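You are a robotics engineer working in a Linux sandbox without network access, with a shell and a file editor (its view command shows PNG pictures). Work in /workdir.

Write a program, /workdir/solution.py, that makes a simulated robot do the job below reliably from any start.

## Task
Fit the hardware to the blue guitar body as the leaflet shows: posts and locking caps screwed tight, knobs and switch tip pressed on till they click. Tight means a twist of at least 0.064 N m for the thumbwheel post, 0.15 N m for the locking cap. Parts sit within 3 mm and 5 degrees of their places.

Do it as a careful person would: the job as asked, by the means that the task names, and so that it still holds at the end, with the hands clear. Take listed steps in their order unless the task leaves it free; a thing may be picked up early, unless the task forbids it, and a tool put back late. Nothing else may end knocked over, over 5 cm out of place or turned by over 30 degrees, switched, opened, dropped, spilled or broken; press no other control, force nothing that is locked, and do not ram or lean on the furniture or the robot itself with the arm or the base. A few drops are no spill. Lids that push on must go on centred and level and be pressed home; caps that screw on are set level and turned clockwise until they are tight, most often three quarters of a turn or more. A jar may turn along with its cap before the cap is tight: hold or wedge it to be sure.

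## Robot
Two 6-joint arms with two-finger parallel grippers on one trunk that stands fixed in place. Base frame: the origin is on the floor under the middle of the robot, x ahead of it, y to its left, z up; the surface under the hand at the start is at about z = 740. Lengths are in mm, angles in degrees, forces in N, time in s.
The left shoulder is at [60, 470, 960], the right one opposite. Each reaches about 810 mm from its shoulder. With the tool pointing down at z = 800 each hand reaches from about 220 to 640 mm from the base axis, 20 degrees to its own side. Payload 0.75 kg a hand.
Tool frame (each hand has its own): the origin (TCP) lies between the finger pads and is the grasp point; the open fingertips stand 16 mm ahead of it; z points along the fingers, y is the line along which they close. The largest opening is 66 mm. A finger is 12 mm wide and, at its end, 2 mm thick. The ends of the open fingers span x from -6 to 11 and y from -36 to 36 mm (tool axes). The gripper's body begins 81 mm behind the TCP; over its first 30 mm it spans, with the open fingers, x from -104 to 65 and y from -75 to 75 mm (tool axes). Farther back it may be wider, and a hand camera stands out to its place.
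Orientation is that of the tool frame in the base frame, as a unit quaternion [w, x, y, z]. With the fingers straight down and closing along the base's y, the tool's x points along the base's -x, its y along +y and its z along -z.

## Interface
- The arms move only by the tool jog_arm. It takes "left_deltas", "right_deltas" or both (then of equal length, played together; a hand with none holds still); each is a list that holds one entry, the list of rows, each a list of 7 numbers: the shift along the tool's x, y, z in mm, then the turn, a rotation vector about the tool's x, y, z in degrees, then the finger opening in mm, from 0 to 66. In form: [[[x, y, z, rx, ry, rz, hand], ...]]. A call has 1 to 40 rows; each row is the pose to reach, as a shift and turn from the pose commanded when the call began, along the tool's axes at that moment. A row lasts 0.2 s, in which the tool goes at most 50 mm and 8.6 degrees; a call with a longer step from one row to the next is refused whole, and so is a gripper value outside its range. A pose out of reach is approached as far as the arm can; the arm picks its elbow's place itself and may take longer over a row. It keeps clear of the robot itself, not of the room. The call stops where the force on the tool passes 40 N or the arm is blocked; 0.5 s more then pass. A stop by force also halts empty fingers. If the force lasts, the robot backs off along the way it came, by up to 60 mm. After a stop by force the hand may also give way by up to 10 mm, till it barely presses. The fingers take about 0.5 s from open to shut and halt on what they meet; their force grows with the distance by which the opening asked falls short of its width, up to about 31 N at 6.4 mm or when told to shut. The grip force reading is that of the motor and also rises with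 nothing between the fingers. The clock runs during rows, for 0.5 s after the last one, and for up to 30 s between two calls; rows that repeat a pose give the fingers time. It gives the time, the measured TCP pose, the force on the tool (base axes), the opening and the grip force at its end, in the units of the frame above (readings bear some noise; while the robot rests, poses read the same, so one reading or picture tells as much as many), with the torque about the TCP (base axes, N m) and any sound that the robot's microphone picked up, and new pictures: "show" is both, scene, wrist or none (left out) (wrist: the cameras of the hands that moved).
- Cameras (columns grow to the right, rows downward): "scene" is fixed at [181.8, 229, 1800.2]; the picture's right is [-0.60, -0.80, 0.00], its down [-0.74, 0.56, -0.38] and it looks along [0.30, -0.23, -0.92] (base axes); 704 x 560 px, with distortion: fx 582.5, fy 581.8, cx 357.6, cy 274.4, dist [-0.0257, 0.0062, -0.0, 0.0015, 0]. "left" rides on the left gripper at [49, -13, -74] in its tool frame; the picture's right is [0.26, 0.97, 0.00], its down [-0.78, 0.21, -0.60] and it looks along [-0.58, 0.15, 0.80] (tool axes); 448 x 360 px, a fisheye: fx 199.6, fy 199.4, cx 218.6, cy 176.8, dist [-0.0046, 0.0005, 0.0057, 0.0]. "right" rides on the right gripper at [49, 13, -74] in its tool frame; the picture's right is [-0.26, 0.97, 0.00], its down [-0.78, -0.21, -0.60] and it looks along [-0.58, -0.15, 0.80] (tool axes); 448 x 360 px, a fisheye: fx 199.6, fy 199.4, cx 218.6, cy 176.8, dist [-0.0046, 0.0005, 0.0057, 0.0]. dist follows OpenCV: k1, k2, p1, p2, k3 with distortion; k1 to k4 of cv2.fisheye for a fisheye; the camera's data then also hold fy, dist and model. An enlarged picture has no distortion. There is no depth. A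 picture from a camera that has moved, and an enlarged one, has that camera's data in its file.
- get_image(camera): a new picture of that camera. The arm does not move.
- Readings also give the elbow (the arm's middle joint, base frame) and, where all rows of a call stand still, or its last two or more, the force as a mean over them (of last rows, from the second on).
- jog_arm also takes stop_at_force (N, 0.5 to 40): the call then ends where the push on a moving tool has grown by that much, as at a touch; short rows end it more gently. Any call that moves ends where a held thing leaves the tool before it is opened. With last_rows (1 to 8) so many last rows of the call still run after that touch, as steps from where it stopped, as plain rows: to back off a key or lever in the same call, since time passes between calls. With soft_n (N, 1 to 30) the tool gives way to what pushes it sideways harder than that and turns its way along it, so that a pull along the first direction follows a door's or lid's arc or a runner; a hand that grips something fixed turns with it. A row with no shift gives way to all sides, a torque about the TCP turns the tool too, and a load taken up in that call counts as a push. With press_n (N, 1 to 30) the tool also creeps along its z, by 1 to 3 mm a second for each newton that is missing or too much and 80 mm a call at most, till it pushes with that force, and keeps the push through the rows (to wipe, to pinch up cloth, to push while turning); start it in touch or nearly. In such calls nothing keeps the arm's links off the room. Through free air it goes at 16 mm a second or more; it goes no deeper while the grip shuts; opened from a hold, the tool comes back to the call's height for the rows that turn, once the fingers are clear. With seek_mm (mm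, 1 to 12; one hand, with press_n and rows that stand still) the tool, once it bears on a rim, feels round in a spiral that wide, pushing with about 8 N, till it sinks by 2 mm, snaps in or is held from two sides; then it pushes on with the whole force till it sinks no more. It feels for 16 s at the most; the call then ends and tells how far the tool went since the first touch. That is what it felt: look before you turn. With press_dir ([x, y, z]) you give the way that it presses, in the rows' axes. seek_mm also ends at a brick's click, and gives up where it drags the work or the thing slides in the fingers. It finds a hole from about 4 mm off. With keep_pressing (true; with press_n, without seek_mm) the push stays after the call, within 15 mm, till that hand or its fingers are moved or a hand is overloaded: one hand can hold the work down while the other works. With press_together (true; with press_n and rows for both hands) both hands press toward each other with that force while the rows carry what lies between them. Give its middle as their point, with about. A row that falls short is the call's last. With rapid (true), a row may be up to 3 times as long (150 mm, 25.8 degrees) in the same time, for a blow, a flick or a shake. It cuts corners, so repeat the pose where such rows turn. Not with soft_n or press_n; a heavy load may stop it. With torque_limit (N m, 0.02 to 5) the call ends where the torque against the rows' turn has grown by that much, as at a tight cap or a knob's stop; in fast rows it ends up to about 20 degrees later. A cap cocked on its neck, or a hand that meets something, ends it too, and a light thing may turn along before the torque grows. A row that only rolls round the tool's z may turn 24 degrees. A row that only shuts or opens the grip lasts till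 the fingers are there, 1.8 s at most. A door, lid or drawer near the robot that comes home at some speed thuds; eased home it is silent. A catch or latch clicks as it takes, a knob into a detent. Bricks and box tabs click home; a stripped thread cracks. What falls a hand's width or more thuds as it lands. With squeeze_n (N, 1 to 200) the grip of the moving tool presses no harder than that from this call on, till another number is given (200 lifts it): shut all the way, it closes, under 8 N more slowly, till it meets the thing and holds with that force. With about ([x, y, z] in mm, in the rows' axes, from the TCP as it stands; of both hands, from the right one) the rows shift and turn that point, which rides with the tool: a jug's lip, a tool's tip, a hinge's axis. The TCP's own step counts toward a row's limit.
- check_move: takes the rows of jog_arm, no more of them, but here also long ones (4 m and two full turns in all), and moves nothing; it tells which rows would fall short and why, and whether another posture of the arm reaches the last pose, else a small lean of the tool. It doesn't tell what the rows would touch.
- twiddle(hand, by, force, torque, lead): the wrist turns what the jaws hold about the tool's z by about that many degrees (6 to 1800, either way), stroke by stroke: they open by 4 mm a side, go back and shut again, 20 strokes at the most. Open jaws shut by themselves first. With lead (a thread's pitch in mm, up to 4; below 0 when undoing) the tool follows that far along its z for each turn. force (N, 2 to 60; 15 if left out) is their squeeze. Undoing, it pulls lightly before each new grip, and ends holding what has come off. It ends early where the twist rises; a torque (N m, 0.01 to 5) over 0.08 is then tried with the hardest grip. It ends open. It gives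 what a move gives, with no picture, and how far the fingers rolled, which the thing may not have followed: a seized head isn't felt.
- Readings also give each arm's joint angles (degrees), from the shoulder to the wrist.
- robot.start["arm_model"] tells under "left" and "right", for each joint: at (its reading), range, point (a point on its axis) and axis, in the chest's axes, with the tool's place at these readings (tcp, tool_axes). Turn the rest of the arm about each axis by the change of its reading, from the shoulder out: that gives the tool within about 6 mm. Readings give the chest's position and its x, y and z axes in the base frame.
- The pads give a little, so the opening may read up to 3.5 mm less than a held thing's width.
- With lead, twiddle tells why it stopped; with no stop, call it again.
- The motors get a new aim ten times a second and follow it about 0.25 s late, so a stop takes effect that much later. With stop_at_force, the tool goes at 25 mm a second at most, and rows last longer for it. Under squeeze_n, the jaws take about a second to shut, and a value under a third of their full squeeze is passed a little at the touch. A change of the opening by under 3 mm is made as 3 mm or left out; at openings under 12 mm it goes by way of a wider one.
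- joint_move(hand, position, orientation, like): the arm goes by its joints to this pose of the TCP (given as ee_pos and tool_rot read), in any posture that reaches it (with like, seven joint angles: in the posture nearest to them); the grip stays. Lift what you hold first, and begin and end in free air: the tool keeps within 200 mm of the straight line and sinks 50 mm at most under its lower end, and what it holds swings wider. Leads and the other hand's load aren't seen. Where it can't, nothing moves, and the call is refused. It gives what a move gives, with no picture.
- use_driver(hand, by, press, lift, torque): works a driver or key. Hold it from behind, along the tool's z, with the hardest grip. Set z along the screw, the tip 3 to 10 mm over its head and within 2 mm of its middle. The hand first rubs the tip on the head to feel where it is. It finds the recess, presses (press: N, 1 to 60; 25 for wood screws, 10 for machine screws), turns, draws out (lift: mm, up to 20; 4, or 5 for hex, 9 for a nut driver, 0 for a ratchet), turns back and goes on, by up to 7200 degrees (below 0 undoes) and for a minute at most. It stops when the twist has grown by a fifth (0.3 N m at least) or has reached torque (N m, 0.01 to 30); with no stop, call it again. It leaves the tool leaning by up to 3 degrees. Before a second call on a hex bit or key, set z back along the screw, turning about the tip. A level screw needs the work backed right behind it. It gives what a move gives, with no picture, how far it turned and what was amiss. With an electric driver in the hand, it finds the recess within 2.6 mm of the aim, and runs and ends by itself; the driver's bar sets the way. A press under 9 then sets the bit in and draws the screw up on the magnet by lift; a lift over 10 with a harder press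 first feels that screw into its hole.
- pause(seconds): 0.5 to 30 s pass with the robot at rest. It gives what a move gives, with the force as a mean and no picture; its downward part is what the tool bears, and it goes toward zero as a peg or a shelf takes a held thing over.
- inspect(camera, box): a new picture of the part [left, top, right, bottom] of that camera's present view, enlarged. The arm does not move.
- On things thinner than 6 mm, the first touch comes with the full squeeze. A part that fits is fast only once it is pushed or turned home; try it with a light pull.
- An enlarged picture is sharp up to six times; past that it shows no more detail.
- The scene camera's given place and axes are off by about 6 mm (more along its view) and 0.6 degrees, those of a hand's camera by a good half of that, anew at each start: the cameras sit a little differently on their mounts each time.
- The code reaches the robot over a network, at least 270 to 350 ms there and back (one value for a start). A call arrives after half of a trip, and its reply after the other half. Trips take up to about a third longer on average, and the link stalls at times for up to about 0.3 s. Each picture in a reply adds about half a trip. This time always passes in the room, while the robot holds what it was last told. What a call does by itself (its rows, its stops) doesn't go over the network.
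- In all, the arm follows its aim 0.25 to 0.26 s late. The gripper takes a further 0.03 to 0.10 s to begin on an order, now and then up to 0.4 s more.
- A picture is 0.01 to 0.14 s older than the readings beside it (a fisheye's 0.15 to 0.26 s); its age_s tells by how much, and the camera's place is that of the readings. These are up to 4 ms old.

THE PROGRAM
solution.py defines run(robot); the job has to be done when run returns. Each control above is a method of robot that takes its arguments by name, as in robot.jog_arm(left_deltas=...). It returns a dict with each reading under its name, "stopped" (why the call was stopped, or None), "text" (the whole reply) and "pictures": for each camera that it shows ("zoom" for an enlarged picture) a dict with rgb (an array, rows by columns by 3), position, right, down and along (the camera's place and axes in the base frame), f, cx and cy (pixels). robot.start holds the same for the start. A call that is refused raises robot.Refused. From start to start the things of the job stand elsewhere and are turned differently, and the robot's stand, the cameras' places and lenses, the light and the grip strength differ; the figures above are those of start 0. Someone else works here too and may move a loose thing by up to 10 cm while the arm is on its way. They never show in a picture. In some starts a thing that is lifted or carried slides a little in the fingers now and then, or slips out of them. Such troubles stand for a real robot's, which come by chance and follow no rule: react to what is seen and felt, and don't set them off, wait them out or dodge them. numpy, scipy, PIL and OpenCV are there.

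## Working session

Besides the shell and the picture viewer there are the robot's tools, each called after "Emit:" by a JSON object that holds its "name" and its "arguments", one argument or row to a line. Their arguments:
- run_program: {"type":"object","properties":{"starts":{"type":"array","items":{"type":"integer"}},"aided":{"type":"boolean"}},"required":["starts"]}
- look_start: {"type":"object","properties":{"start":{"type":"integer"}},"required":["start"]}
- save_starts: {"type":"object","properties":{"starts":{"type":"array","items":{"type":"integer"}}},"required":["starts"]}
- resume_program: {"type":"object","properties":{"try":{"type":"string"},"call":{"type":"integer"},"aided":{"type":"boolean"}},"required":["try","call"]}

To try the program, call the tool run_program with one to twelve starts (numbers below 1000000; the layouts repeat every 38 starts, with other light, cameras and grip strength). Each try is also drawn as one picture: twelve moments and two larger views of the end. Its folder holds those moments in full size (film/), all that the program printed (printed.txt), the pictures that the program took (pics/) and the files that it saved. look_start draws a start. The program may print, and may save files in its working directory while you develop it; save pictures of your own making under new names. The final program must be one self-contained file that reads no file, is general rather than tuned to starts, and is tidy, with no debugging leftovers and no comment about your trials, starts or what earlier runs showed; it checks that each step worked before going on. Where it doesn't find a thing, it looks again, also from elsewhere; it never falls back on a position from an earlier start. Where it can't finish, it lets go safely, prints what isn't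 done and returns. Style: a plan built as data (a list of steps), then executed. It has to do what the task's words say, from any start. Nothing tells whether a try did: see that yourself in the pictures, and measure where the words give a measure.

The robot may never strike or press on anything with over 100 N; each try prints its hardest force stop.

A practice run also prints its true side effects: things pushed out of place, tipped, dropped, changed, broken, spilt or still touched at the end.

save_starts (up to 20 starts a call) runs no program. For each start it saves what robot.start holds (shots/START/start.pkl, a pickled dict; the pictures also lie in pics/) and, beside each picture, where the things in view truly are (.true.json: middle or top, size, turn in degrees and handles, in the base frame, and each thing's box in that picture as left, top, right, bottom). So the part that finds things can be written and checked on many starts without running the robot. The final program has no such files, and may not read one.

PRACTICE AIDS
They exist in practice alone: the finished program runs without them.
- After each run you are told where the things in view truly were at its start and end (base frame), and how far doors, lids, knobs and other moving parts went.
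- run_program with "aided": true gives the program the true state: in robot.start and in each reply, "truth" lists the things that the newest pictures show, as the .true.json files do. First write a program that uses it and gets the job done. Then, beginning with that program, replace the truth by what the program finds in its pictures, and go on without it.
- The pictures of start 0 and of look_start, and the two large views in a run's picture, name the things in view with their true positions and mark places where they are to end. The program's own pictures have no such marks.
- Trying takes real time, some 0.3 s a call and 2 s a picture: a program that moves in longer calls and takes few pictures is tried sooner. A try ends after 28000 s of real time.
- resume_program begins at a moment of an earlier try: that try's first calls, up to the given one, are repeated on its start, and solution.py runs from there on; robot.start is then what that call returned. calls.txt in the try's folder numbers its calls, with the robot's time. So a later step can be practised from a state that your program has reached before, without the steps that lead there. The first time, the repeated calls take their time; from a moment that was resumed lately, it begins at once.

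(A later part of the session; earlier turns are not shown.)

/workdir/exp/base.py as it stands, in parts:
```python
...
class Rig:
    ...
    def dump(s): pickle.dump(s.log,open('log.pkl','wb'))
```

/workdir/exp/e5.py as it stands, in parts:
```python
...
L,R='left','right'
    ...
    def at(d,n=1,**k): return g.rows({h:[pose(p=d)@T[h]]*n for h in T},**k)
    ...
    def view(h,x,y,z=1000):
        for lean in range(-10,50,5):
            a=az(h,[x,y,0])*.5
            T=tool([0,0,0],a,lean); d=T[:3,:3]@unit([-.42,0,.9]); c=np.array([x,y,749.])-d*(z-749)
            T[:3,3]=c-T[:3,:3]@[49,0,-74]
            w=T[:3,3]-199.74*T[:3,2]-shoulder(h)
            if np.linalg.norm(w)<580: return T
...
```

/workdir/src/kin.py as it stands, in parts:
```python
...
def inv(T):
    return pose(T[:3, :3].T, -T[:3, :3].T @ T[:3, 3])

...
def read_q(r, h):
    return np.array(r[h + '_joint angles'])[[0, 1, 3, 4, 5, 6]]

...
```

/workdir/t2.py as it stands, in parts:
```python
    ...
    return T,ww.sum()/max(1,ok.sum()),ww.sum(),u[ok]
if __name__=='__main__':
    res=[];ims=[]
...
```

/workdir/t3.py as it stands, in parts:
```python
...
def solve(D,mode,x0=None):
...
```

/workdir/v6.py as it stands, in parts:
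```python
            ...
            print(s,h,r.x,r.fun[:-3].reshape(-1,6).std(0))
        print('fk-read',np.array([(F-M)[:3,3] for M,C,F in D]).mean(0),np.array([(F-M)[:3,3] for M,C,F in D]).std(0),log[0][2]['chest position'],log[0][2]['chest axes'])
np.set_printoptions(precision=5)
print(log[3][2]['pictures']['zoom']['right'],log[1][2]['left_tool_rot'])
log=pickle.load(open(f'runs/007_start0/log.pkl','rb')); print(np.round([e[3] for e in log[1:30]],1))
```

View /workdir/pics/a.png

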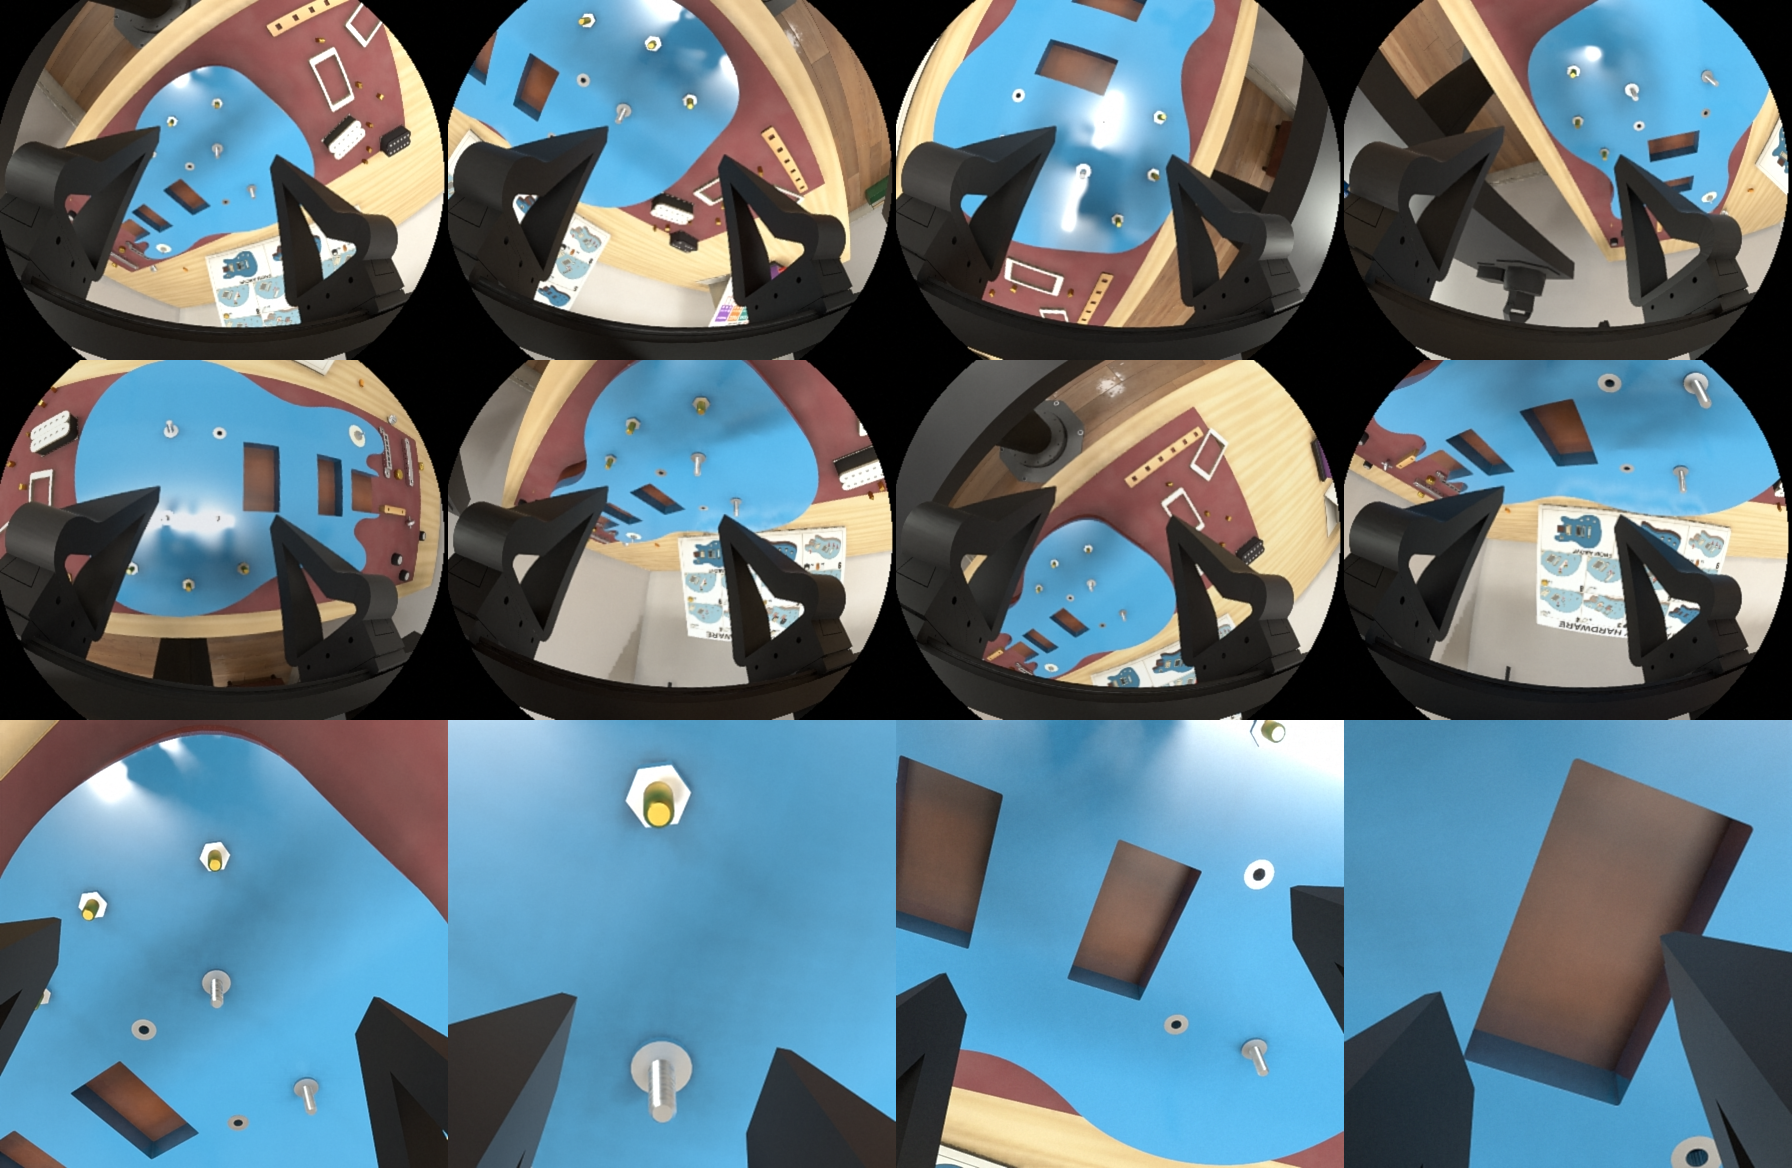

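```bash
mkdir -p /workdir/s && cd /workdir && cat > s/a_geometry.py <<'E'
"""Fits the hardware to the guitar body.

All poses are 4 x 4 matrices in the guitar's frame: the origin is the middle of the
bridge pickup's cavity on the body's top, z points up and the neck lies toward -y.
Lengths are in mm, angles in degrees.
"""
import itertools
from collections import namedtuple

import cv2
import numpy as np
from scipy.optimize import least_squares
from scipy.spatial import ConvexHull
from scipy.spatial.transform import Rotation

# ------------------------------------------------------------------ geometry

X, Y, Z = np.eye(3)
norm = np.linalg.norm


def unit(v):
    return np.asarray(v, float) / (norm(v, axis=-1, keepdims=True) + 1e-12)


def turn(vector):
    """The rotation matrix of a rotation vector."""
    return cv2.Rodrigues(np.radians(np.asarray(vector, float)))[0]


def turn_of(matrix):
    """The rotation vector of a rotation or pose matrix."""
    return Rotation.from_matrix(matrix[:3, :3]).as_rotvec(degrees=True)


def pose(place=(0, 0, 0), rotation=np.eye(3)):
    matrix = np.eye(4)
    matrix[:3, :3], matrix[:3, 3] = rotation, place
    return matrix


def inverse(matrix):
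    return pose(-matrix[:3, :3].T @ matrix[:3, 3], matrix[:3, :3].T)


def apply(matrix, points):
    return np.asarray(points, float) @ matrix[:3, :3].T + matrix[:3, 3]


def moved(matrix, change):
    """A pose shifted by change[:3] and turned about its own origin by change[3:]."""
    return pose(matrix[:3, 3] + change[:3], turn(change[3:]) @ matrix[:3, :3])


def change_to(goal, matrix):
    """The change that moves a pose to the goal."""
    return np.r_[goal[:3, 3] - matrix[:3, 3], turn_of(goal[:3, :3] @ matrix[:3, :3].T)]


def raised(matrix, height):
    return pose(Z * height) @ matrix


def angle_between(a, b):
    return np.degrees(np.arccos(np.clip(unit(a) @ unit(b), -1, 1)))


def bearing(vector):
    return np.degrees(np.arctan2(vector[1], vector[0]))

E
cat > s/b_shapes.py <<'E'

# -------------------------------------------------------------------- shapes

def circle(radius, z, at=(0, 0), sides=32):
    angles = np.arange(sides) * 2 * np.pi / sides
    return np.c_[at[0] + radius * np.cos(angles), at[1] + radius * np.sin(angles), np.full(sides, float(z))]


def oblong(half_x, half_y, z, at=(0, 0), radius=0.0):
    """The outline of a level rectangle with rounded corners."""
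    arc = np.radians(np.linspace(0, 90, 6 if radius else 1))
    points = [(sx * (half_x - radius) + radius * np.cos(a + k * np.pi / 2),
               sy * (half_y - radius) + radius * np.sin(a + k * np.pi / 2))
              for k, (sx, sy) in enumerate(((1, 1), (-1, 1), (-1, -1), (1, -1))) for a in arc]
    return np.c_[np.add(points, at), np.full(len(points), float(z))]


def lathe(*profile, at=(0, 0), sides=32):
    """A round solid, from pairs of radius and height."""
    return np.vstack([circle(radius, z, at, sides) for radius, z in profile])


def block(half_x, half_y, bottom, top, at=(0, 0), radius=0.0):
    return np.vstack([oblong(half_x, half_y, z, at, radius) for z in (bottom, top)])


class Shape:
    """Convex solids, and closed outlines that face the way their points wind."""

    def __init__(self, solids, outlines=(), spacing=1.0):
        self.solids, self.planes, edges = [], [], []
        for points in solids:
            hull = ConvexHull(points)
            self.solids.append(points[hull.vertices])
            self.planes.append(np.unique(hull.equations.round(5) + 0.0, axis=0))
            normals = hull.equations[:, :3]
            for face, (corners, neighbours) in enumerate(zip(hull.simplices, hull.neighbors)):
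                edges += [(*points[np.delete(corners, k)], normals[face], normals[other])
                          for k, other in enumerate(neighbours)
                          if other > face and normals[face] @ normals[other] < 0.99999]
        for points in outlines:
            following = np.roll(points, -1, axis=0)
            facing = unit(np.cross(points, following).sum(axis=0))
            edges += [(a, b, facing, facing) for a, b in zip(points, following)]
        samples = []
        for a, b, left, right in edges:
            count = int(norm(b - a) / spacing + 0.999)
            samples += [(a + (b - a) * (k + 0.5) / count, (b - a) / count, left, right) for k in range(count)]
        self.points, self.steps, self.left, self.right = np.array(samples).transpose(1, 0, 2)
        self.sharp = (self.left * self.right).sum(axis=1) < np.cos(np.radians(35))
        self.sharp |= (self.left == self.right).all(axis=1)
        self.radius = norm(self.points, axis=1).max()

    def hides(self, points, eye, margin=-0.15):
        """Which of the points the solids, grown by the margin, hide from the eye."""
        hidden = np.zeros(len(points), bool)
        for planes in self.planes:
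            outside = points @ planes[:, :3].T + planes[:, 3] - margin
            rate = (eye - points) @ planes[:, :3].T
            crossing = -outside / np.where(abs(rate) < 1e-9, 1e-9, rate)
            enter = np.where(rate < 0, crossing, 0).max(axis=1)
            leave = np.where(rate >= 0, crossing, 1).min(axis=1)
            hidden |= np.maximum(enter, 0) < np.minimum(leave, 1)
        return hidden

    def distance(self, points):
        """How far the points lie outside the solids; it errs on the near side."""
        return np.min([(points @ planes[:, :3].T + planes[:, 3]).max(axis=1) for planes in self.planes], axis=0)

    def visible_edges(self, eye):
        """The edge samples seen from the eye, and whether each lies on a silhouette."""
        sight = eye - self.points
        left, right = (sight * self.left).sum(axis=1) > 0, (sight * self.right).sum(axis=1) > 0
        seen = np.flatnonzero((left != right) | (self.sharp & left & right))
        if len(self.planes) > 1 or self.sharp.all():
            seen = seen[~self.hides(self.points[seen], eye)]
        return seen, (left != right)[seen]

E
cat > s/d_view.py <<'E'

# -------------------------------------------------------------------- vision

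Fit = namedtuple('Fit', 'pose score information seen')
Edges = namedtuple('Edges', 'points pixels normals slopes weights outward')


class View:
    """A picture, the pose of its camera, and the shapes that stand in the way."""

    def __init__(self, picture, camera, screens=()):
        self.rgb, self.camera, self.screens = picture['rgb'], camera, list(screens)
        self.focal = np.array([picture['f'], picture.get('fy', picture['f'])])
        self.centre = np.array([picture['cx'], picture['cy']])
        self.fisheye = picture.get('model') == 'fisheye'
        self.bend = np.r_[picture['dist'][::-1], 1] if self.fisheye else None
        self.size = np.array(self.rgb.shape[1::-1])
        self.use(self.rgb)

    def use(self, image):
        """Take the edges from this image."""
        image = cv2.GaussianBlur(np.atleast_3d(image).astype(np.float32), (0, 0), 0.8)
        self.slope = [cv2.Sobel(image, cv2.CV_32F, *axis, scale=1 / 8) for axis in ((1, 0), (0, 1))]
        self.grain = 1.5 + 3 * np.median(norm(np.dstack(self.slope), axis=2))

    @property
    def eye(self):
        return self.camera[:3, 3]

    def project(self, points):
        local = apply(inverse(self.camera), points)
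        side, ahead = local[..., :2], local[..., 2:]
        if self.fisheye:
            angle = np.arctan2(norm(side, axis=-1, keepdims=True), ahead)
            return unit(side) * angle * np.polyval(self.bend, angle ** 2) * self.focal + self.centre
        return side / np.maximum(ahead, 1e-3) * self.focal + self.centre

    def rays(self, pixels):
        side = (np.asarray(pixels, float) - self.centre) / self.focal
        ahead = np.ones_like(side[..., :1])
        if self.fisheye:
            angle = spread = norm(side, axis=-1, keepdims=True)
            for _ in range(4):
                angle = spread / np.polyval(self.bend, angle ** 2)
            side, ahead = unit(side) * np.sin(angle), np.cos(angle)
        return unit(np.concatenate([side, ahead], axis=-1)) @ self.camera[:3, :3].T

    def on_level(self, pixels, z):
        rays = self.rays(pixels)
        return self.eye + rays * (z - self.eye[2]) / np.minimum(rays[..., 2:], -1e-3)

    def shows(self, points, border=3):
        """Which of the points lie in the picture with nothing in front of them."""
        pixels = self.project(points)
        shown = ((pixels > border) & (pixels < self.size - 1 - border)).all(axis=1)
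        if self.fisheye:
            shown &= norm(pixels - self.centre, axis=1) < 1.05 * self.focal[0]
        for shape, place, margin in self.screens:
            back = inverse(place)
            shown[shown] = ~shape.hides(apply(back, points[shown]), apply(back, self.eye), margin)
        return shown

    def edges_of(self, shape, place):
        """Where the shape's edges would lie in the picture, and how they move with it."""
        seen, silhouette = shape.visible_edges(apply(inverse(place), self.eye))
        points = apply(place, shape.points[seen])
        shown = self.shows(points)
        seen, points = seen[shown], points[shown]
        pixels, *shifted = self.project(points + 0.01 * np.eye(4, 3, -1)[:, None])
        rates = np.stack(shifted - pixels, axis=-1) / 0.01
        steps = np.einsum('nij,nj->ni', rates, shape.steps[seen] @ place[:3, :3].T)
        normals = unit(steps[:, ::-1] * [1, -1])
        slopes = np.einsum('ni,nij->nj', normals, rates)
        outward = np.sign((slopes * ((shape.left + shape.right)[seen] @ place[:3, :3].T)).sum(axis=1))
        return Edges(points, pixels, normals, slopes, np.minimum(norm(steps, axis=1) / 4, 1),
                     outward * silhouette[shown])

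    def edges_near(self, edges, reach):
        """The offsets and strengths of the picture's edges across each expected one."""
        offsets = np.arange(-np.ceil(reach) - 1, np.ceil(reach) + 2)
        where = (edges.pixels[:, None] + offsets[:, None] * edges.normals[:, None]).astype(np.float32)
        dx, dy = (np.atleast_3d(cv2.remap(slope, where, None, cv2.INTER_LINEAR)) for slope in self.slope)
        nx, ny = edges.normals.T[:, :, None, None]
        across, along = norm(dx * nx + dy * ny, axis=2), norm(dx * ny - dy * nx, axis=2)
        before, here, after = across[:, :-2], across[:, 1:-1], across[:, 2:]
        peak = (here > before) & (here >= after)
        clean = (np.maximum(here - along[:, 1:-1], 0) / self.grain) ** 2
        shift = 0.5 * (before - after) / np.minimum(before - 2 * here + after, -1e-6)
        return offsets[1:-1] + shift * peak, peak * clean / (1 + clean)


def fit(views, shape, start, spread, reach, expected=None):
    """The pose near the start at which the shape's edges match the pictures best.

    spread: the standard deviations (or covariance) of the pose about the expected one.
    reach: how many pixels off the edges may be at the start.
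    """
    expected = start if expected is None else expected
    prior = np.eye(7) / 0.4 ** 2        # the seventh unknown: how far blur widens the silhouette
    prior[:6, :6] = np.linalg.inv(np.diag(np.square(spread)) if np.ndim(spread) == 1 else spread)
    place, bloom = start, 0.0
    while True:
        reach = max(reach, 3)
        sampled = [(view, view.edges_of(shape, place)) for view in views]
        sampled = [(edges, *view.edges_near(edges, reach)) for view, edges in sampled if len(edges.points)]
        if not sampled:
            return Fit(place, 0.0, np.zeros((6, 6)), 0.0)
        edges = Edges(*map(np.concatenate, zip(*[sample[0] for sample in sampled])))
        offsets, strengths = (np.vstack([sample[k] for sample in sampled]) for k in (1, 2))
        rates = np.c_[edges.slopes, np.radians(np.cross(edges.points - place[:3, 3], edges.slopes)), edges.outward]
        pull = prior @ np.r_[change_to(expected, place), 0]
        change = np.r_[np.zeros(6), bloom]
        for width in np.geomspace(reach / 2.2, reach / 4.5, 5):
            match = strengths * np.exp(-0.5 * ((offsets - (rates @ change)[:, None]) / width) ** 2)
            share = match / (match.sum(axis=1, keepdims=True) + 0.15) * edges.weights[:, None] / width ** 2
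            information = rates.T @ (rates * share.sum(axis=1, keepdims=True))
            change = np.linalg.solve(information + prior, rates.T @ (share * offsets).sum(axis=1) + pull)
        place, bloom = moved(place, change[:6]), change[6]
        if reach == 3:
            break
        reach /= 1.7
    match = strengths * np.exp(-0.5 * (offsets - (rates @ change)[:, None]) ** 2)
    information = information[:6, :6] - np.outer(*[information[6, :6]] * 2) / (information + prior)[6, 6]
    return Fit(place, np.average(match.max(axis=1), weights=edges.weights), information, edges.weights.sum())

E
cat > d.py <<'E'
import sys,pickle,json,os,glob,time
from PIL import Image
for _f in sorted(glob.glob('/workdir/s/*.py')): exec(compile(open(_f).read(),_f,'exec'))
np.set_printoptions(precision=2,suppress=True,linewidth=200)
def save(name,im): Image.fromarray(np.clip(im,0,255).astype(np.uint8)).save('/workdir/pics/'+name+'.png')
def tile(ims,n):
    h=max(i.shape[0] for i in ims); w=max(i.shape[1] for i in ims)
    W=np.zeros((h*((len(ims)+n-1)//n),w*n,3),np.uint8)
    for k,i in enumerate(ims):
        if i.ndim==2: i=np.dstack([i]*3)
        W[k//n*h:k//n*h+i.shape[0],k%n*w:k%n*w+i.shape[1]]=np.clip(i,0,255)
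    return W
def draw(v,items,text='',k=1,crop=None):
    im=cv2.resize(v.rgb,None,fx=k,fy=k,interpolation=cv2.INTER_CUBIC).copy()
    for i,(sh,T) in enumerate(items):
        e=v.edges_of(sh,T)
        for u in e.pixels: 
            a=np.round((u+.5)*k-.5).astype(int); im[a[1],a[0]]=[(0,255,0),(255,0,255),(0,255,255),(255,255,0)][i%4]
    if crop is not None:
        c,r=crop; c=np.clip((np.array(c)*k).astype(int),r,np.array(im.shape[1::-1])-r); im=im[c[1]-r:c[1]+r,c[0]-r:c[0]+r].copy()
    cv2.putText(im,text,(3,14),0,.45,(0,0,0),3); cv2.putText(im,text,(3,14),0,.45,(255,255,255),1); return im
def ortho(v,z,x0,x1,y0,y1,s):
    A,B=np.meshgrid(np.arange(x1,x0,-s),np.arange(y1,y0,-s),indexing='ij')
    return cv2.remap(v.rgb,v.project(np.stack([A,B,np.full_like(A,z,float)],-1)).astype(np.float32),None,cv2.INTER_LINEAR)
OFF={0:(0,0),1:(50,0),2:(50,-100),3:(50,-100),4:(100,0),5:(50,0),6:(100,-100),7:(50,0),8:(0,-100),9:(50,-100),10:(50,-50),11:(50,0),12:(100,0),13:(0,-100),14:(0,0),15:(0,-50),16:(0,0),17:(50,-50),18:(0,0),19:(100,-50)}
E
python - <<'E'
import numpy as np,cv2
from scipy import ndimage as ndi
o=np.load('/workdir/outline0.npy')-[443.5,-5]
o=ndi.gaussian_filter1d(o,5,axis=0,mode='wrap')
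p=cv2.approxPolyDP(o.astype(np.float32)[:,None],.4,True)[:,0]
print(len(p),cv2.contourArea(p,True)); np.save('/workdir/outline1.npy',p)
im=np.zeros((900,1200,3),np.uint8)
for i,a in enumerate(p):
    u=(int(600-a[1]*2.8),int(450-a[0]*2.8)); cv2.circle(im,u,2,(0,255,0)); cv2.putText(im,str(i),u,0,.35,(255,255,255))
cv2.imwrite('/workdir/pics/a.png',im)
E
```

```text
121 82248.4007684222
```

View /workdir/pics/a.png

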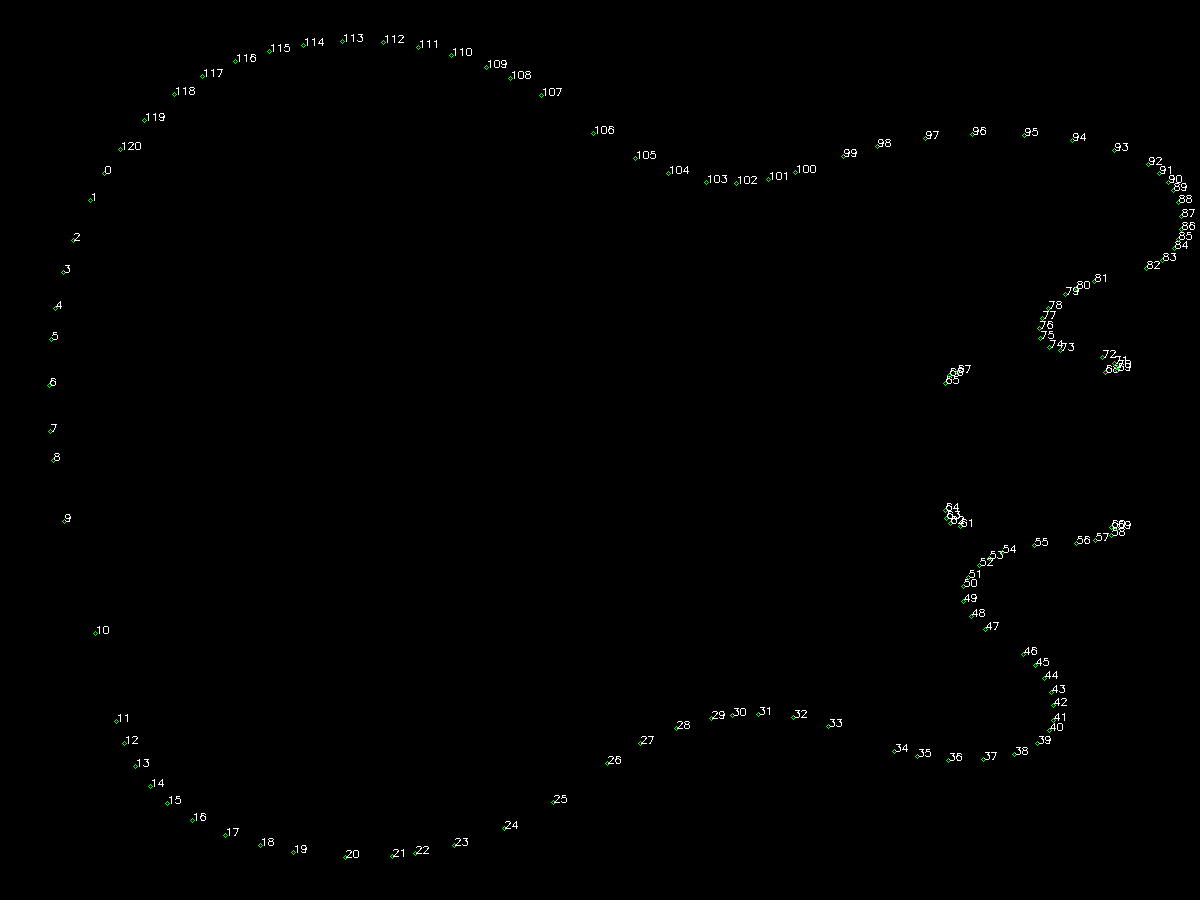

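```bash
cd /workdir && cat > s/f_kinematics.py <<'E'

# ---------------------------------------------------------------- kinematics

SIDES = {'left': -1, 'right': 1}
JOINT_AXES = np.array([Z, Y, Y, Z, Y, Z])
LINKS = np.array([[0, 0, 0], [59.55, 0, 300], [0, 0, 300], [0, 0, 0], [0, 0, 0], [0, 0, 199.74]])
JOINT_RANGE = np.array([[-150, -95, 32, -160, 12, -168], [150, 66, 168, 160, 120, 168]])
MOUNTS = {'left': pose((48.63, -12.85, -73.8), turn((-31.18, -23.96, 72.45))),
          'right': pose((48.63, 12.85, -73.8), turn((-25.72, -33.37, 100.82)))}


def chain(joints):
    """The joints' axes and origins and the tool's pose, seen from the shoulder."""
    rotation, place, axes, origins = np.eye(3), np.zeros(3), [], []
    for angle, axis, link in zip(joints, JOINT_AXES, LINKS):
        axes.append(rotation @ axis)
        origins.append(place)
        rotation = rotation @ turn(axis * angle)
        place = place + rotation @ link
    return np.array(axes), np.array(origins), pose(place, rotation)


def forward(joints):
    return chain(joints)[2]


def backward(tool):
    """The joint angles for a tool pose seen from the shoulder; NaN beyond the arm's reach."""
    wrist = tool[:3, 3] - LINKS[5, 2] * tool[:3, 2]
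    upper, lower, span = norm(LINKS[1]), norm(LINKS[2]), norm(wrist)
    if not 10 < span < upper + lower:
        return np.full(6, np.nan)
    crank = np.arctan2(LINKS[1, 0], LINKS[1, 2])
    waist = np.arctan2(wrist[1], wrist[0])
    shoulder = np.arccos(wrist[2] / span) - np.arccos((upper ** 2 + span ** 2 - lower ** 2) / (2 * upper * span))
    elbow = np.arccos((span ** 2 - upper ** 2 - lower ** 2) / (2 * upper * lower))
    rest = (turn(Z * np.degrees(waist)) @ turn(Y * np.degrees(shoulder + elbow))).T @ tool[:3, :3]
    return np.degrees([waist, shoulder - crank, elbow + crank, np.arctan2(rest[1, 2], rest[0, 2]),
                       np.arccos(np.clip(rest[2, 2], -1, 1)), np.arctan2(rest[2, 1], -rest[2, 0])])


def jacobian(joints):
    """The tool's shift and turn for one degree of each joint."""
    axes, origins, tool = chain(joints)
    return np.vstack([np.radians(np.cross(axes, tool[:3, 3] - origins)).T, axes.T])


def weight_on(joints):
    """Gravity's torque about each joint, roughly in N m."""
    axes, origins, tool = chain(joints)
    centres = np.array([0.65 * origins[2], (origins[2] + origins[3]) / 2, apply(tool, (-15, 0, -110))])
    carried = np.array([[1, 1, 1], [1, 1, 1], [0, 1, 1], [0, 0, 1], [0, 0, 1], [0, 0, 1]])
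    levers = carried @ centres - carried.sum(axis=1, keepdims=True) * origins
    return (axes[:, 1] * levers[:, 0] - axes[:, 0] * levers[:, 1]) / 100


class Calibration:
    """Where a hand and its camera truly are, as learnt from pictures of known shapes."""

    SHIFT, OFFSET, FLEX, MOUNT = slice(0, 3), slice(3, 9), slice(9, 15), slice(15, 21)
    SPREAD = np.r_[40, 40, 5, 2, 1.5, 1.5, 3, 3, 3, 1e-3, 0.1, 0.15, 0.5, 0.5, 0.5, 2.5, 2.5, 2.5, 0.35, 0.35, 0.35]
    PLAY = np.r_[0.35, 0.35, 0.35, 0.1, 0.1, 0.1]

    def __init__(self, side, shoulder):
        self.side, self.nominal = side, shoulder
        self.errors, self.sightings = np.zeros(len(self.SPREAD)), []
        self.covariance = np.diag(self.SPREAD ** 2)

    @property
    def shoulder(self):
        return pose(self.errors[self.SHIFT]) @ self.nominal

    @property
    def mount(self):
        return moved(MOUNTS[self.side], self.errors[self.MOUNT])

    def bend(self, joints):
        return self.errors[self.OFFSET] + self.errors[self.FLEX] * weight_on(joints)

    def tool(self, joints):
        return self.shoulder @ forward(joints + self.bend(joints))

    def camera(self, joints):
        return self.tool(joints) @ self.mount

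    def joints(self, tool):
        """The joint readings at which the tool truly has this pose."""
        true = backward(inverse(self.shoulder) @ tool)
        return true if np.isnan(true[0]) else true - self.bend(true - self.errors[self.OFFSET])

    def note(self, joints, seen, information):
        """Add a shape's pose as the camera saw it: the body's, or with no joints the fingers'."""
        self.sightings.append((joints, seen, information))

    def misfits(self, errors):
        self.errors = errors
        rows = [errors / self.SPREAD]
        for joints, seen, information in self.sightings:
            camera = self.mount if joints is None else self.camera(joints)
            rows.append(information @ change_to(np.eye(4), camera @ seen))
        return np.concatenate(rows)

    def solve(self):
        result = least_squares(self.misfits, self.errors, x_scale=self.SPREAD, loss='soft_l1', f_scale=2, max_nfev=12)
        self.errors, self.covariance = result.x, np.linalg.inv(result.jac.T @ result.jac)

    def weigh(self, found, eye, play):
        """The weights for a fit's misfit, allowing for the play of the arm."""
        lever = np.eye(6)
        lever[:3, 3:] = np.radians(np.cross(np.eye(3), -eye)).T
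        covariance = np.linalg.inv(found.information / 4 + np.eye(6) * 1e-4) + lever @ np.diag(play ** 2) @ lever.T
        return np.linalg.cholesky(np.linalg.inv(covariance)).T

E
cat > g1.py <<'E'
from d import *
OUT=np.load('outline1.npy').astype(float)
def body(OUT,cav=(35.5,19.5),c2=(0,-87.8)):
    return Shape([],[np.c_[OUT,np.zeros(len(OUT))],oblong(*cav,0),oblong(*cav,0,c2)],4)
Shape.radius=0
def finger(w,s):
    P=np.array([(x,s*(w/2+y),z) for z,xs,ys in ((16,(-2.5,8),(0,2)),(-34,(-19,24.5),(3,22)),(-75,(-30,30),(3,45))) for x in xs for y in ys]); return P
def fingers(w): return Shape([finger(w,1),finger(w,-1),block(45,90,-110,-75,(-10,0))],spacing=3)
F66=fingers(66)
def blue(rgb):
    c=rgb.astype(np.float32); return np.clip((c[...,2]-c[...,0]-8)/(c[...,2]+20)*5,0,1)
def locate(v,C):
    s=4; im=ortho(v,0,-400,400,-500,500,s).astype(np.float32)
    A,B=np.meshgrid(np.arange(400,-400,-s),np.arange(500,-500,-s),indexing='ij')
    ok=v.shows(np.c_[A.ravel(),B.ravel(),np.zeros(A.size)]).reshape(A.shape)
    sc=((2*blue(im)-1)*(im.max(2)>70)*ok).astype(np.float32); best=(-1e9,)
    for yaw in range(-12,13,4):
        t=np.zeros((120,120),np.float32); cv2.fillPoly(t,[np.round(60-(OUT@turn(Z*yaw)[:2,:2].T)[:,::-1]/s).astype(np.int32)],1)
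        r=cv2.matchTemplate(sc,t,cv2.TM_CCORR); i,j=np.unravel_index(r.argmax(),r.shape)
        best=max(best,(r.max(),yaw,400-s*(i+60),500-s*(j+60)))
    return pose((best[2],best[3],0),turn(Z*best[1]))
def sgn(h): s=SIDES[h]; return np.array([s,1,1,s,1,s])
def readpose(r,h):
    w,x,y,z=r[h+'_tool_rot']; return pose(np.array(r[h+'_ee_pos'])-[60,-470*SIDES[h],960],Rotation.from_quat([x,y,z,w]).as_matrix())
def readq(r,h):
    q=np.array(r[h+'_joint angles'])[[0,1,3,4,5,6]]*sgn(h); J=jacobian(q); w=np.r_[[1/.05]*3,[1/.05]*3]
    return q+np.linalg.lstsq(np.vstack([J*w[:,None],np.eye(6)/.035]),np.r_[change_to(readpose(r,h),forward(q))*w,np.zeros(6)],rcond=None)[0]
def campose(p,h):
    u,_,vt=np.linalg.svd(np.array([p['right'],p['down'],p['along']]).T); return pose(np.array(p['position'])-[60,-470*SIDES[h],960],u@vt)
def load(run,s):
    log=pickle.load(open(f'runs/{run}_start{s}/log.pkl','rb')); D={h:[] for h in SIDES}; E={h:[] for h in SIDES}
    for n,k,r,t,cmd,tag in log:
        for h in SIDES:
            if h in r.get('pictures',{}): E[h].append((campose(r['pictures'][h],h)@inverse(MOUNTS[h]))[:3,3]-readpose(r,h)[:3,3])
    for n,k,r,t,cmd,tag in log:
        if 'left_grip_width' in r: w={h:r[h+'_grip_width'] for h in SIDES}
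        for c,p in r.get('pictures',{}).items():
            h=k['camera'] if c=='zoom' else c
            if h=='scene' or not E[h]: continue
            D[h].append(dict(tag=tag,zoom=c=='zoom',p=p,w=w[h],q=backward(pose(-np.mean(E[h],0))@campose(p,h)@inverse(MOUNTS[h]))))
    return D
def calibrate(D,h,s,B,verbose=False):
    c=Calibration(h,pose(np.array([60,-470*SIDES[h],960])-[445+OFF[s][0],-6+OFF[s][1],793])); used=[]
    for i,d in enumerate([d for d in D if d['tag']=='cal']+[d for d in D if d['tag']=='survey' and not d['zoom']]):
        v=View(d['p'],c.camera(d['q']),[(F66,c.tool(d['q']),2)]); T=np.eye(4)
        if i<4:
            T=locate(v,c); v.use(blue(v.rgb)*100); T=fit([v],B,T,[30,30,10,5,5,5],30).pose; v.use(v.rgb)
        f=fit([v],B,T,[30,30,10,5,5,5],8)
        if verbose: print(i,change_to(f.pose,np.eye(4)),round(f.score,2),round(f.seen))
        if f.score>.35 and f.seen>25:
            c.note(d['q'],inverse(v.camera)@f.pose,c.weigh(f,v.eye,c.PLAY)); c.solve(); used.append((d,v,f))
    return c,used
if __name__=='__main__':
    B=body(OUT); D=load('007',19); ims=[]
    for h in SIDES:
        t=time.time(); c,used=calibrate(D[h],h,19,B,True); print(c.errors,time.time()-t); print(np.sqrt(np.diag(c.covariance)))
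        ims+=[draw(v,[(B,f.pose)]) for d,v,f in used[::2]]
    save('a',tile(ims,4))
E
sed -i 's/^        self.radius = norm(self.points, axis=1).max()/        self.radius = norm(self.points, axis=1).max()/' s/b_shapes.py; python g1.py
```

```text
0 [ 0.14  3.11 -3.78  3.25 -1.57 -0.64] 0.89 169
1 [ 5.99  3.06 -0.55 -0.09  0.1   0.56] 0.93 127
2 [-0.49  1.29 -0.1  -0.26  0.36 -0.01] 0.93 234
3 [-1.63  1.41 -0.6   0.62 -0.3  -0.34] 0.92 139
4 [-0.92 -1.21  0.3   0.01 -0.47 -0.4 ] 0.91 263
5 [-1.67  1.73 -1.39  0.18  0.47 -0.01] 0.9 180
6 [-1.18  0.85  0.9   0.05  0.04 -0.12] 0.89 164
7 [ 0.83 -0.29  0.23  0.01  0.09  0.06] 0.91 213
8 [ 6.15 -1.61  1.61 -1.03  0.07  0.39] 0.9 21
9 [ 3.04  1.84 -0.1   0.56 -0.3   0.03] 0.94 22
10 [ 2.18 -0.16 -0.46 -0.54  0.03 -0.09] 0.96 26
11 [2.46 3.63 1.39 0.19 0.38 0.07] 0.93 33
[ 0.    1.59 -3.05  1.12  0.02 -0.9  -3.35 -0.51  0.59  0.    0.02  0.06 -0.17 -0.16  0.    3.5   4.26 -2.19  0.04 -0.23 -0.06] 2.157440662384033
[1.15 1.33 2.72 0.12 0.55 0.56 0.07 0.21 0.37 0.   0.03 0.13 0.22 0.25 0.5  0.38 0.46 1.09 0.08 0.09 0.35]
0 [ 1.18 -0.41 -2.32 -0.71 -0.78 -3.24] 0.94 268
1 [ 4.32 -2.13 -1.1  -0.6  -0.27 -0.74] 0.94 228
2 [-0.16  0.8   0.08  0.02  0.45 -0.22] 0.95 248
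3 [-1.41 -2.4  -0.39 -0.32  0.   -0.  ] 0.96 207
4 [-0.02 -1.07 -0.57 -0.21 -0.29  0.14] 0.94 279
5 [-0.61 -1.19  1.    0.2   0.61 -0.34] 0.92 263
6 [-1.91 -1.31  2.17 -0.21 -0.13  0.22] 0.95 172
7 [ 0.71  0.87  0.41 -0.03 -0.22  0.13] 0.95 220
8 [ 5.15 -1.03  0.09  0.46 -0.84  0.66] 0.93 20
9 [ 2.72 -2.54  0.66 -0.5   0.47  0.52] 0.98 25
10 [ 0.84 -2.2   4.19  1.    0.32  0.26] 0.94 68
11 [ 0.95 -4.05  2.03 -0.55  0.08 -0.32] 0.98 34
[ 3.35 -0.02 -2.18 -0.24 -0.28 -1.03  0.71  0.17 -3.6  -0.    0.    0.25  0.15  0.07 -0.01  0.92 -3.72 -3.24 -0.17  0.11  0.01] 2.6457695960998535
[1.05 0.92 2.2  0.1  0.53 0.68 0.07 0.17 0.36 0.   0.03 0.17 0.24 0.26 0.5  0.31 0.41 1.01 0.08 0.08 0.35]
```

```bash
cd /workdir && cat > g2.py <<'E'
from g1 import *
Calibration.SPREAD[15:18]=3.5
B=body(OUT); ALL=[]
for run,S in (('007',(2,4,6,8,10,11,12,15,18,19)),('004',(0,1,2))):
    for s in S:
        D=load(run,s)
        for h in SIDES:
            c,used=calibrate(D[h],h,s,B); ALL.append((run,s,h,c,[(d,f) for d,v,f in used],[d for d in D[h] if d['tag']=='fing']))
            m=c.misfits(c.errors)[21:]; print(run,s,h,len(used),c.errors,round(np.sqrt((m**2).mean()),2))
pickle.dump(ALL,open('all.pkl','wb'))
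E
python g2.py
```

```text
007 2 left 9 [-0.   -2.41 -2.49 -0.33  0.56 -1.21  1.49  0.61 -1.48  0.    0.02 -0.03  0.16 -0.01  0.    4.55  0.48 -9.3   0.32 -0.02 -0.03] 0.65
007 2 right 11 [-6.45  0.52 -3.35 -0.55 -1.05 -0.56  1.84 -3.54  2.75  0.    0.    0.34  0.3  -0.16 -0.   -3.81 -0.98 -1.31  0.22  0.03  0.03] 0.95
007 4 left 11 [-0.32  0.8   0.5   0.34  0.37 -0.53 -1.13 -0.45 -0.25  0.   -0.01  0.01  0.01  0.08 -0.    5.63 -1.05 -6.52  0.13  0.05 -0.  ] 0.91
007 4 right 10 [ 3.19  0.6  -5.56 -0.24 -0.56 -0.65  0.55  0.18 -2.02 -0.    0.02  0.15 -0.15 -0.1   0.   -2.84 -1.84  1.75 -0.18 -0.14 -0.02] 0.9
007 6 left 8 [ 2.03 49.76 -1.5   0.12  0.28 -0.3  -0.8  -0.29 -0.09  0.   -0.01 -0.04 -0.16 -0.06 -0.    1.71  2.33 -1.21  0.09  0.13 -0.02] 1.64
007 6 right 11 [ 8.22 50.06 -3.91 -0.35 -0.96 -0.58  1.21  1.07  0.69  0.    0.03  0.26  0.11 -0.1   0.   -4.41  0.97  4.65 -0.07  0.07 -0.01] 0.75
007 8 left 12 [ 2.61  0.53 -3.5   1.21 -0.46  0.29 -3.34  0.4   3.22  0.    0.01 -0.07  0.15 -0.1   0.   -0.02 -0.    1.02 -0.03 -0.18  0.04] 0.74
007 8 right 11 [ 4.67  5.92 -4.31  0.12 -1.1  -0.1  -1.53 -0.22  3.75 -0.    0.05  0.25  0.23 -0.07  0.01 -0.83  1.    0.23 -0.1  -0.13  0.03] 0.79
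007 10 left 8 [10.16  0.25 -1.79  0.23  0.29  0.13 -0.41  2.15 -1.46  0.   -0.01 -0.03 -0.02 -0.09  0.   -2.14  1.61  2.61  0.16  0.01 -0.03] 0.53
007 10 right 10 [ 0.91  3.83 -4.99  0.02 -0.49 -1.52 -0.75 -0.12  2.36  0.   -0.    0.37  0.39 -0.08  0.    0.46 -0.13 -2.1  -0.16 -0.11  0.03] 0.99
007 11 left 10 [ 3.09 -1.84 -2.59  0.65 -0.46 -0.34 -1.48  0.13 -2.63  0.    0.02  0.13  0.13 -0.2   0.01  0.98  0.35 -2.35  0.19 -0.27 -0.04] 0.83
007 11 right 11 [ 0.99  0.98 -5.85 -0.86 -1.15 -0.29  1.98 -0.61 -0.9  -0.    0.04  0.18 -0.12  0.05  0.    5.62  0.11  0.69  0.37 -0.16 -0.  ] 0.99
007 12 left 9 [ 9.69  1.32 -4.35  0.14 -0.03 -0.96 -0.97  1.94  0.86 -0.   -0.    0.15  0.26  0.28  0.    1.17 -2.54 -4.    0.03 -0.68  0.03] 0.93
007 12 right 11 [ 2.31  0.16 -2.34 -0.38 -0.27 -0.16  0.98 -0.44 -0.15  0.   -0.    0.09 -0.05 -0.1   0.    1.8   2.81 -7.    0.04  0.05 -0.02] 0.75
007 15 left 9 [-1.27 -2.34 -0.05 -0.22  0.7  -0.57  1.52 -0.23  0.62 -0.   -0.01 -0.04 -0.09 -0.2   0.   -5.54 -0.65  2.94 -0.03 -0.01  0.02] 0.53
007 15 right 10 [-3.4   4.32 -4.79  0.04 -1.22 -0.01 -0.94 -2.49 -0.09 -0.    0.06  0.22  0.14 -0.07  0.01  1.07 -0.4   0.01 -0.01 -0.08  0.  ] 0.74
007 18 left 10 [ 2.64 -5.9  -6.84 -0.31 -0.75  0.05  2.04  0.04 -1.09 -0.    0.02  0.11 -0.16 -0.36  0.01  1.44  0.43 -3.79  0.11 -0.26 -0.02] 0.98
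007 18 right 10 [ 0.58  4.52 -6.41  1.09 -0.92 -0.67 -3.79 -0.5  -4.64 -0.    0.04  0.23  0.27  0.02  0.02  0.68 -0.81 -5.48  0.24 -0.27 -0.04] 1.1
007 19 left 10 [ 0.01  1.5  -3.33  1.13  0.01 -0.89 -3.35 -0.48  0.57  0.    0.02  0.06 -0.19 -0.19  0.    3.53  4.3  -2.38  0.04 -0.23 -0.03] 0.76
007 19 right 11 [ 3.33  0.03 -2.43 -0.24 -0.27 -1.02  0.7   0.2  -3.58  0.    0.    0.24  0.12  0.04 -0.01  0.93 -3.77 -3.45 -0.18  0.11 -0.01] 0.96
004 0 left 16 [ 2.42  0.23 -0.75  1.38  0.02 -0.34 -3.63  0.56  0.41  0.    0.    0.    0.04  0.15  0.02 -2.34  0.43 -1.4   0.3  -0.13  0.01] 1.57
004 0 right 16 [-3.01 -0.33 -3.19 -0.07  0.26 -1.06  0.08 -0.94  2.22  0.   -0.01  0.08  0.12  0.18  0.   -1.15 -1.63 -1.7   0.11 -0.05  0.04] 2.45
004 1 left 16 [10.7  -1.83  3.57 -0.59  0.6  -0.67  1.78  1.64 -2.52 -0.   -0.03  0.2   0.25 -0.06  0.01  0.02  5.8   1.57  0.22  0.04 -0.07] 1.18
004 1 right 15 [ 0.23  2.35  0.8   1.18  0.7  -1.01 -4.06 -1.31 -5.49 -0.   -0.03  0.28  0.19  0.37 -0.01  0.26  0.07 -0.77 -0.28 -0.09 -0.06] 1.38
004 2 left 16 [ 0.36 -3.27 -2.55 -0.35 -0.36 -0.75  1.61  0.27 -1.69  0.    0.05  0.03  0.15  0.26  0.    4.79  0.82 -7.23  0.32  0.01 -0.04] 0.72
004 2 right 16 [-9.88 -0.47 -3.56 -0.75  0.23 -2.12  1.95 -2.61  2.76 -0.   -0.03  0.34  0.64 -0.08  0.01 -4.17 -0.89 -1.38  0.23 -0.09  0.03] 10.08
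```

```bash
cd /workdir && sed -i 's/6:(100,-100)/6:(100,-150)/' d.py && cat > g3.py <<'E'
from g1 import *
from scipy.spatial import cKDTree
ALL=pickle.load(open('all.pkl','rb'))
V=[]
for run,s,h,c,used,fing in ALL:
    for d,f in used:
        if d['tag']=='cal': V.append([View(d['p'],c.camera(d['q']),[(F66,c.tool(d['q']),2)]),None,c,d,run])
    for d in fing: V.append([View(d['p'],c.camera(d['q']),[(fingers(d['w']),c.tool(d['q']),3)]),None,c,d,run])
O=OUT.copy(); cav=np.array([35.5,19.5]); c2=np.array([0,-87.8])
for it in range(4):
    B=body(O,cav,c2); n=len(O); H=np.eye(n+4)*.5; g=np.zeros(n+4)
    t=unit(np.roll(O,-1,0)-np.roll(O,1,0)); N=np.c_[t[:,1],-t[:,0]]
    u=np.linspace(0,n,6000,endpoint=False); i0=u.astype(int); fr=u-i0; dense=O[i0]*(1-fr[:,None])+O[(i0+1)%n]*fr[:,None]; tree=cKDTree(dense)
    for e_ in V:
        v=e_[0]; f=fit([v],B,np.eye(4) if e_[1] is None else e_[1].pose,[2,2,2,.4,.4,.4],6 if it==0 else 3,np.eye(4)); e_[1]=f
        if f.score<.6: continue
        e=v.edges_of(B,f.pose); off,st=v.edges_near(e,3); m=st*np.exp(-.5*(off/1.)**2); w=m.sum(1)/(m.sum(1)+.2)*e.weights; r=(m*off).sum(1)/(m.sum(1)+1e-9)
        P=apply(inverse(f.pose),e.points); dist,k=tree.query(P[:,:2]); J=np.zeros((len(P),n+4)); on=dist<.3; a=np.flatnonzero(on)
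        for idx,ww in ((i0[k],1-fr[k]),((i0[k]+1)%n,fr[k])): J[a,idx[a]]+=ww[a]*(N[idx[a]]*e.slopes[a,:2]).sum(1)
        a=np.flatnonzero(~on); sec=P[a,1]<-45; L=P[a,:2]-np.outer(sec,c2)
        J[a,n]=np.sign(L[:,0])*e.slopes[a,0]*(abs(L[:,0])>cav[0]-.1); J[a,n+1]=np.sign(L[:,1])*e.slopes[a,1]*(abs(L[:,1])>cav[1]-.1); J[a,n+2:]=e.slopes[a,:2]*sec[:,None]
        Jp=np.c_[e.slopes,np.radians(np.cross(P,e.slopes))]; A=Jp.T@(Jp*w[:,None])+np.eye(6)*.1; C=Jp.T@(J*w[:,None])
        H+=J.T@(J*w[:,None])-C.T@np.linalg.solve(A,C); g+=J.T@(w*r)-C.T@np.linalg.solve(A,Jp.T@(w*r))
    H[n+2,n+2]+=1e6; g[n+2]+=-c2[0]*1e6; H[n+3,n+3]+=1e6
    x=np.linalg.solve(H,g); O+=N*x[:n,None]; cav+=x[n:n+2]; c2+=x[n+2:]; print(it,x[:n].mean(),x[:n].std(),cav,c2,np.mean([e[1].score for e in V]))
np.save('outline2.npy',O)
B=body(O,cav,c2)
for e_ in V: e_[1]=fit([e_[0]],B,e_[1].pose,[20,20,20,4,4,4],3)
for sc in (.99,.995,1,1.005,1.01):
    tot=0; E=[]
    for run,s,h,c,used,fing in ALL:
        if run!='007': continue
        c.sightings=[]
        for v,f,cc,d,_ in V:
            if cc is c and f.score>.6 and not d['zoom']:
                S=inverse(v.camera)@f.pose; S[:3,3]*=sc; c.note(d['q'],S,c.weigh(f,v.eye,c.PLAY))
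        c.solve(); tot+=(c.misfits(c.errors)**2).sum(); E.append(c.errors)
    print(sc,tot,np.mean(E,0))
print(np.std(E,0))
E
python g3.py
```

```text
0 0.4023808909166864 0.35044543228124236 [35.44 19.49] [  0.  -87.8] 0.913093686674107
1 0.0769179692536227 0.10242303468997874 [35.43 19.49] [  0.  -87.8] 0.9222726840946263
2 0.03691547474818985 0.061841158092157796 [35.44 19.49] [  0.  -87.8] 0.9232878173596698
3 0.026137846229566334 0.05568569711138709 [35.44 19.49] [  0.  -87.8] 0.9232076892778511
0.99 758.8718965877943 [ 0.81  5.37 -1.25  0.08  0.86 -1.07 -0.33 -0.12 -0.13  0.   -0.01  0.04 -0.14  0.11  0.    0.08  0.07 -1.78  0.05 -0.1  -0.  ]
0.995 628.5656242937406 [ 0.82  5.36 -0.99  0.09  0.59 -0.82 -0.33 -0.14 -0.13  0.   -0.01  0.03 -0.07  0.11  0.    0.4   0.06 -1.62  0.05 -0.12 -0.  ]
1 552.6871025529755 [ 0.85  5.36 -0.72  0.09  0.31 -0.57 -0.34 -0.17 -0.13  0.    0.    0.02 -0.    0.12  0.    0.73  0.05 -1.45  0.04 -0.13 -0.  ]
1.005 530.9988522169722 [ 0.89  5.35 -0.42  0.1   0.04 -0.32 -0.34 -0.19 -0.12 -0.    0.01  0.01  0.07  0.12  0.    1.06  0.04 -1.26  0.04 -0.14 -0.  ]
1.01 563.5220516414279 [ 0.93  5.34 -0.1   0.1  -0.24 -0.07 -0.34 -0.22 -0.12 -0.    0.02  0.01  0.14  0.13  0.    1.4   0.03 -1.06  0.03 -0.16 -0.  ]
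[ 4.3  15.19  1.58  0.54  0.34  0.45  1.78  1.17  2.13  0.    0.02  0.06  0.16  0.18  0.    3.05  1.73  3.29  0.16  0.18  0.03]
```

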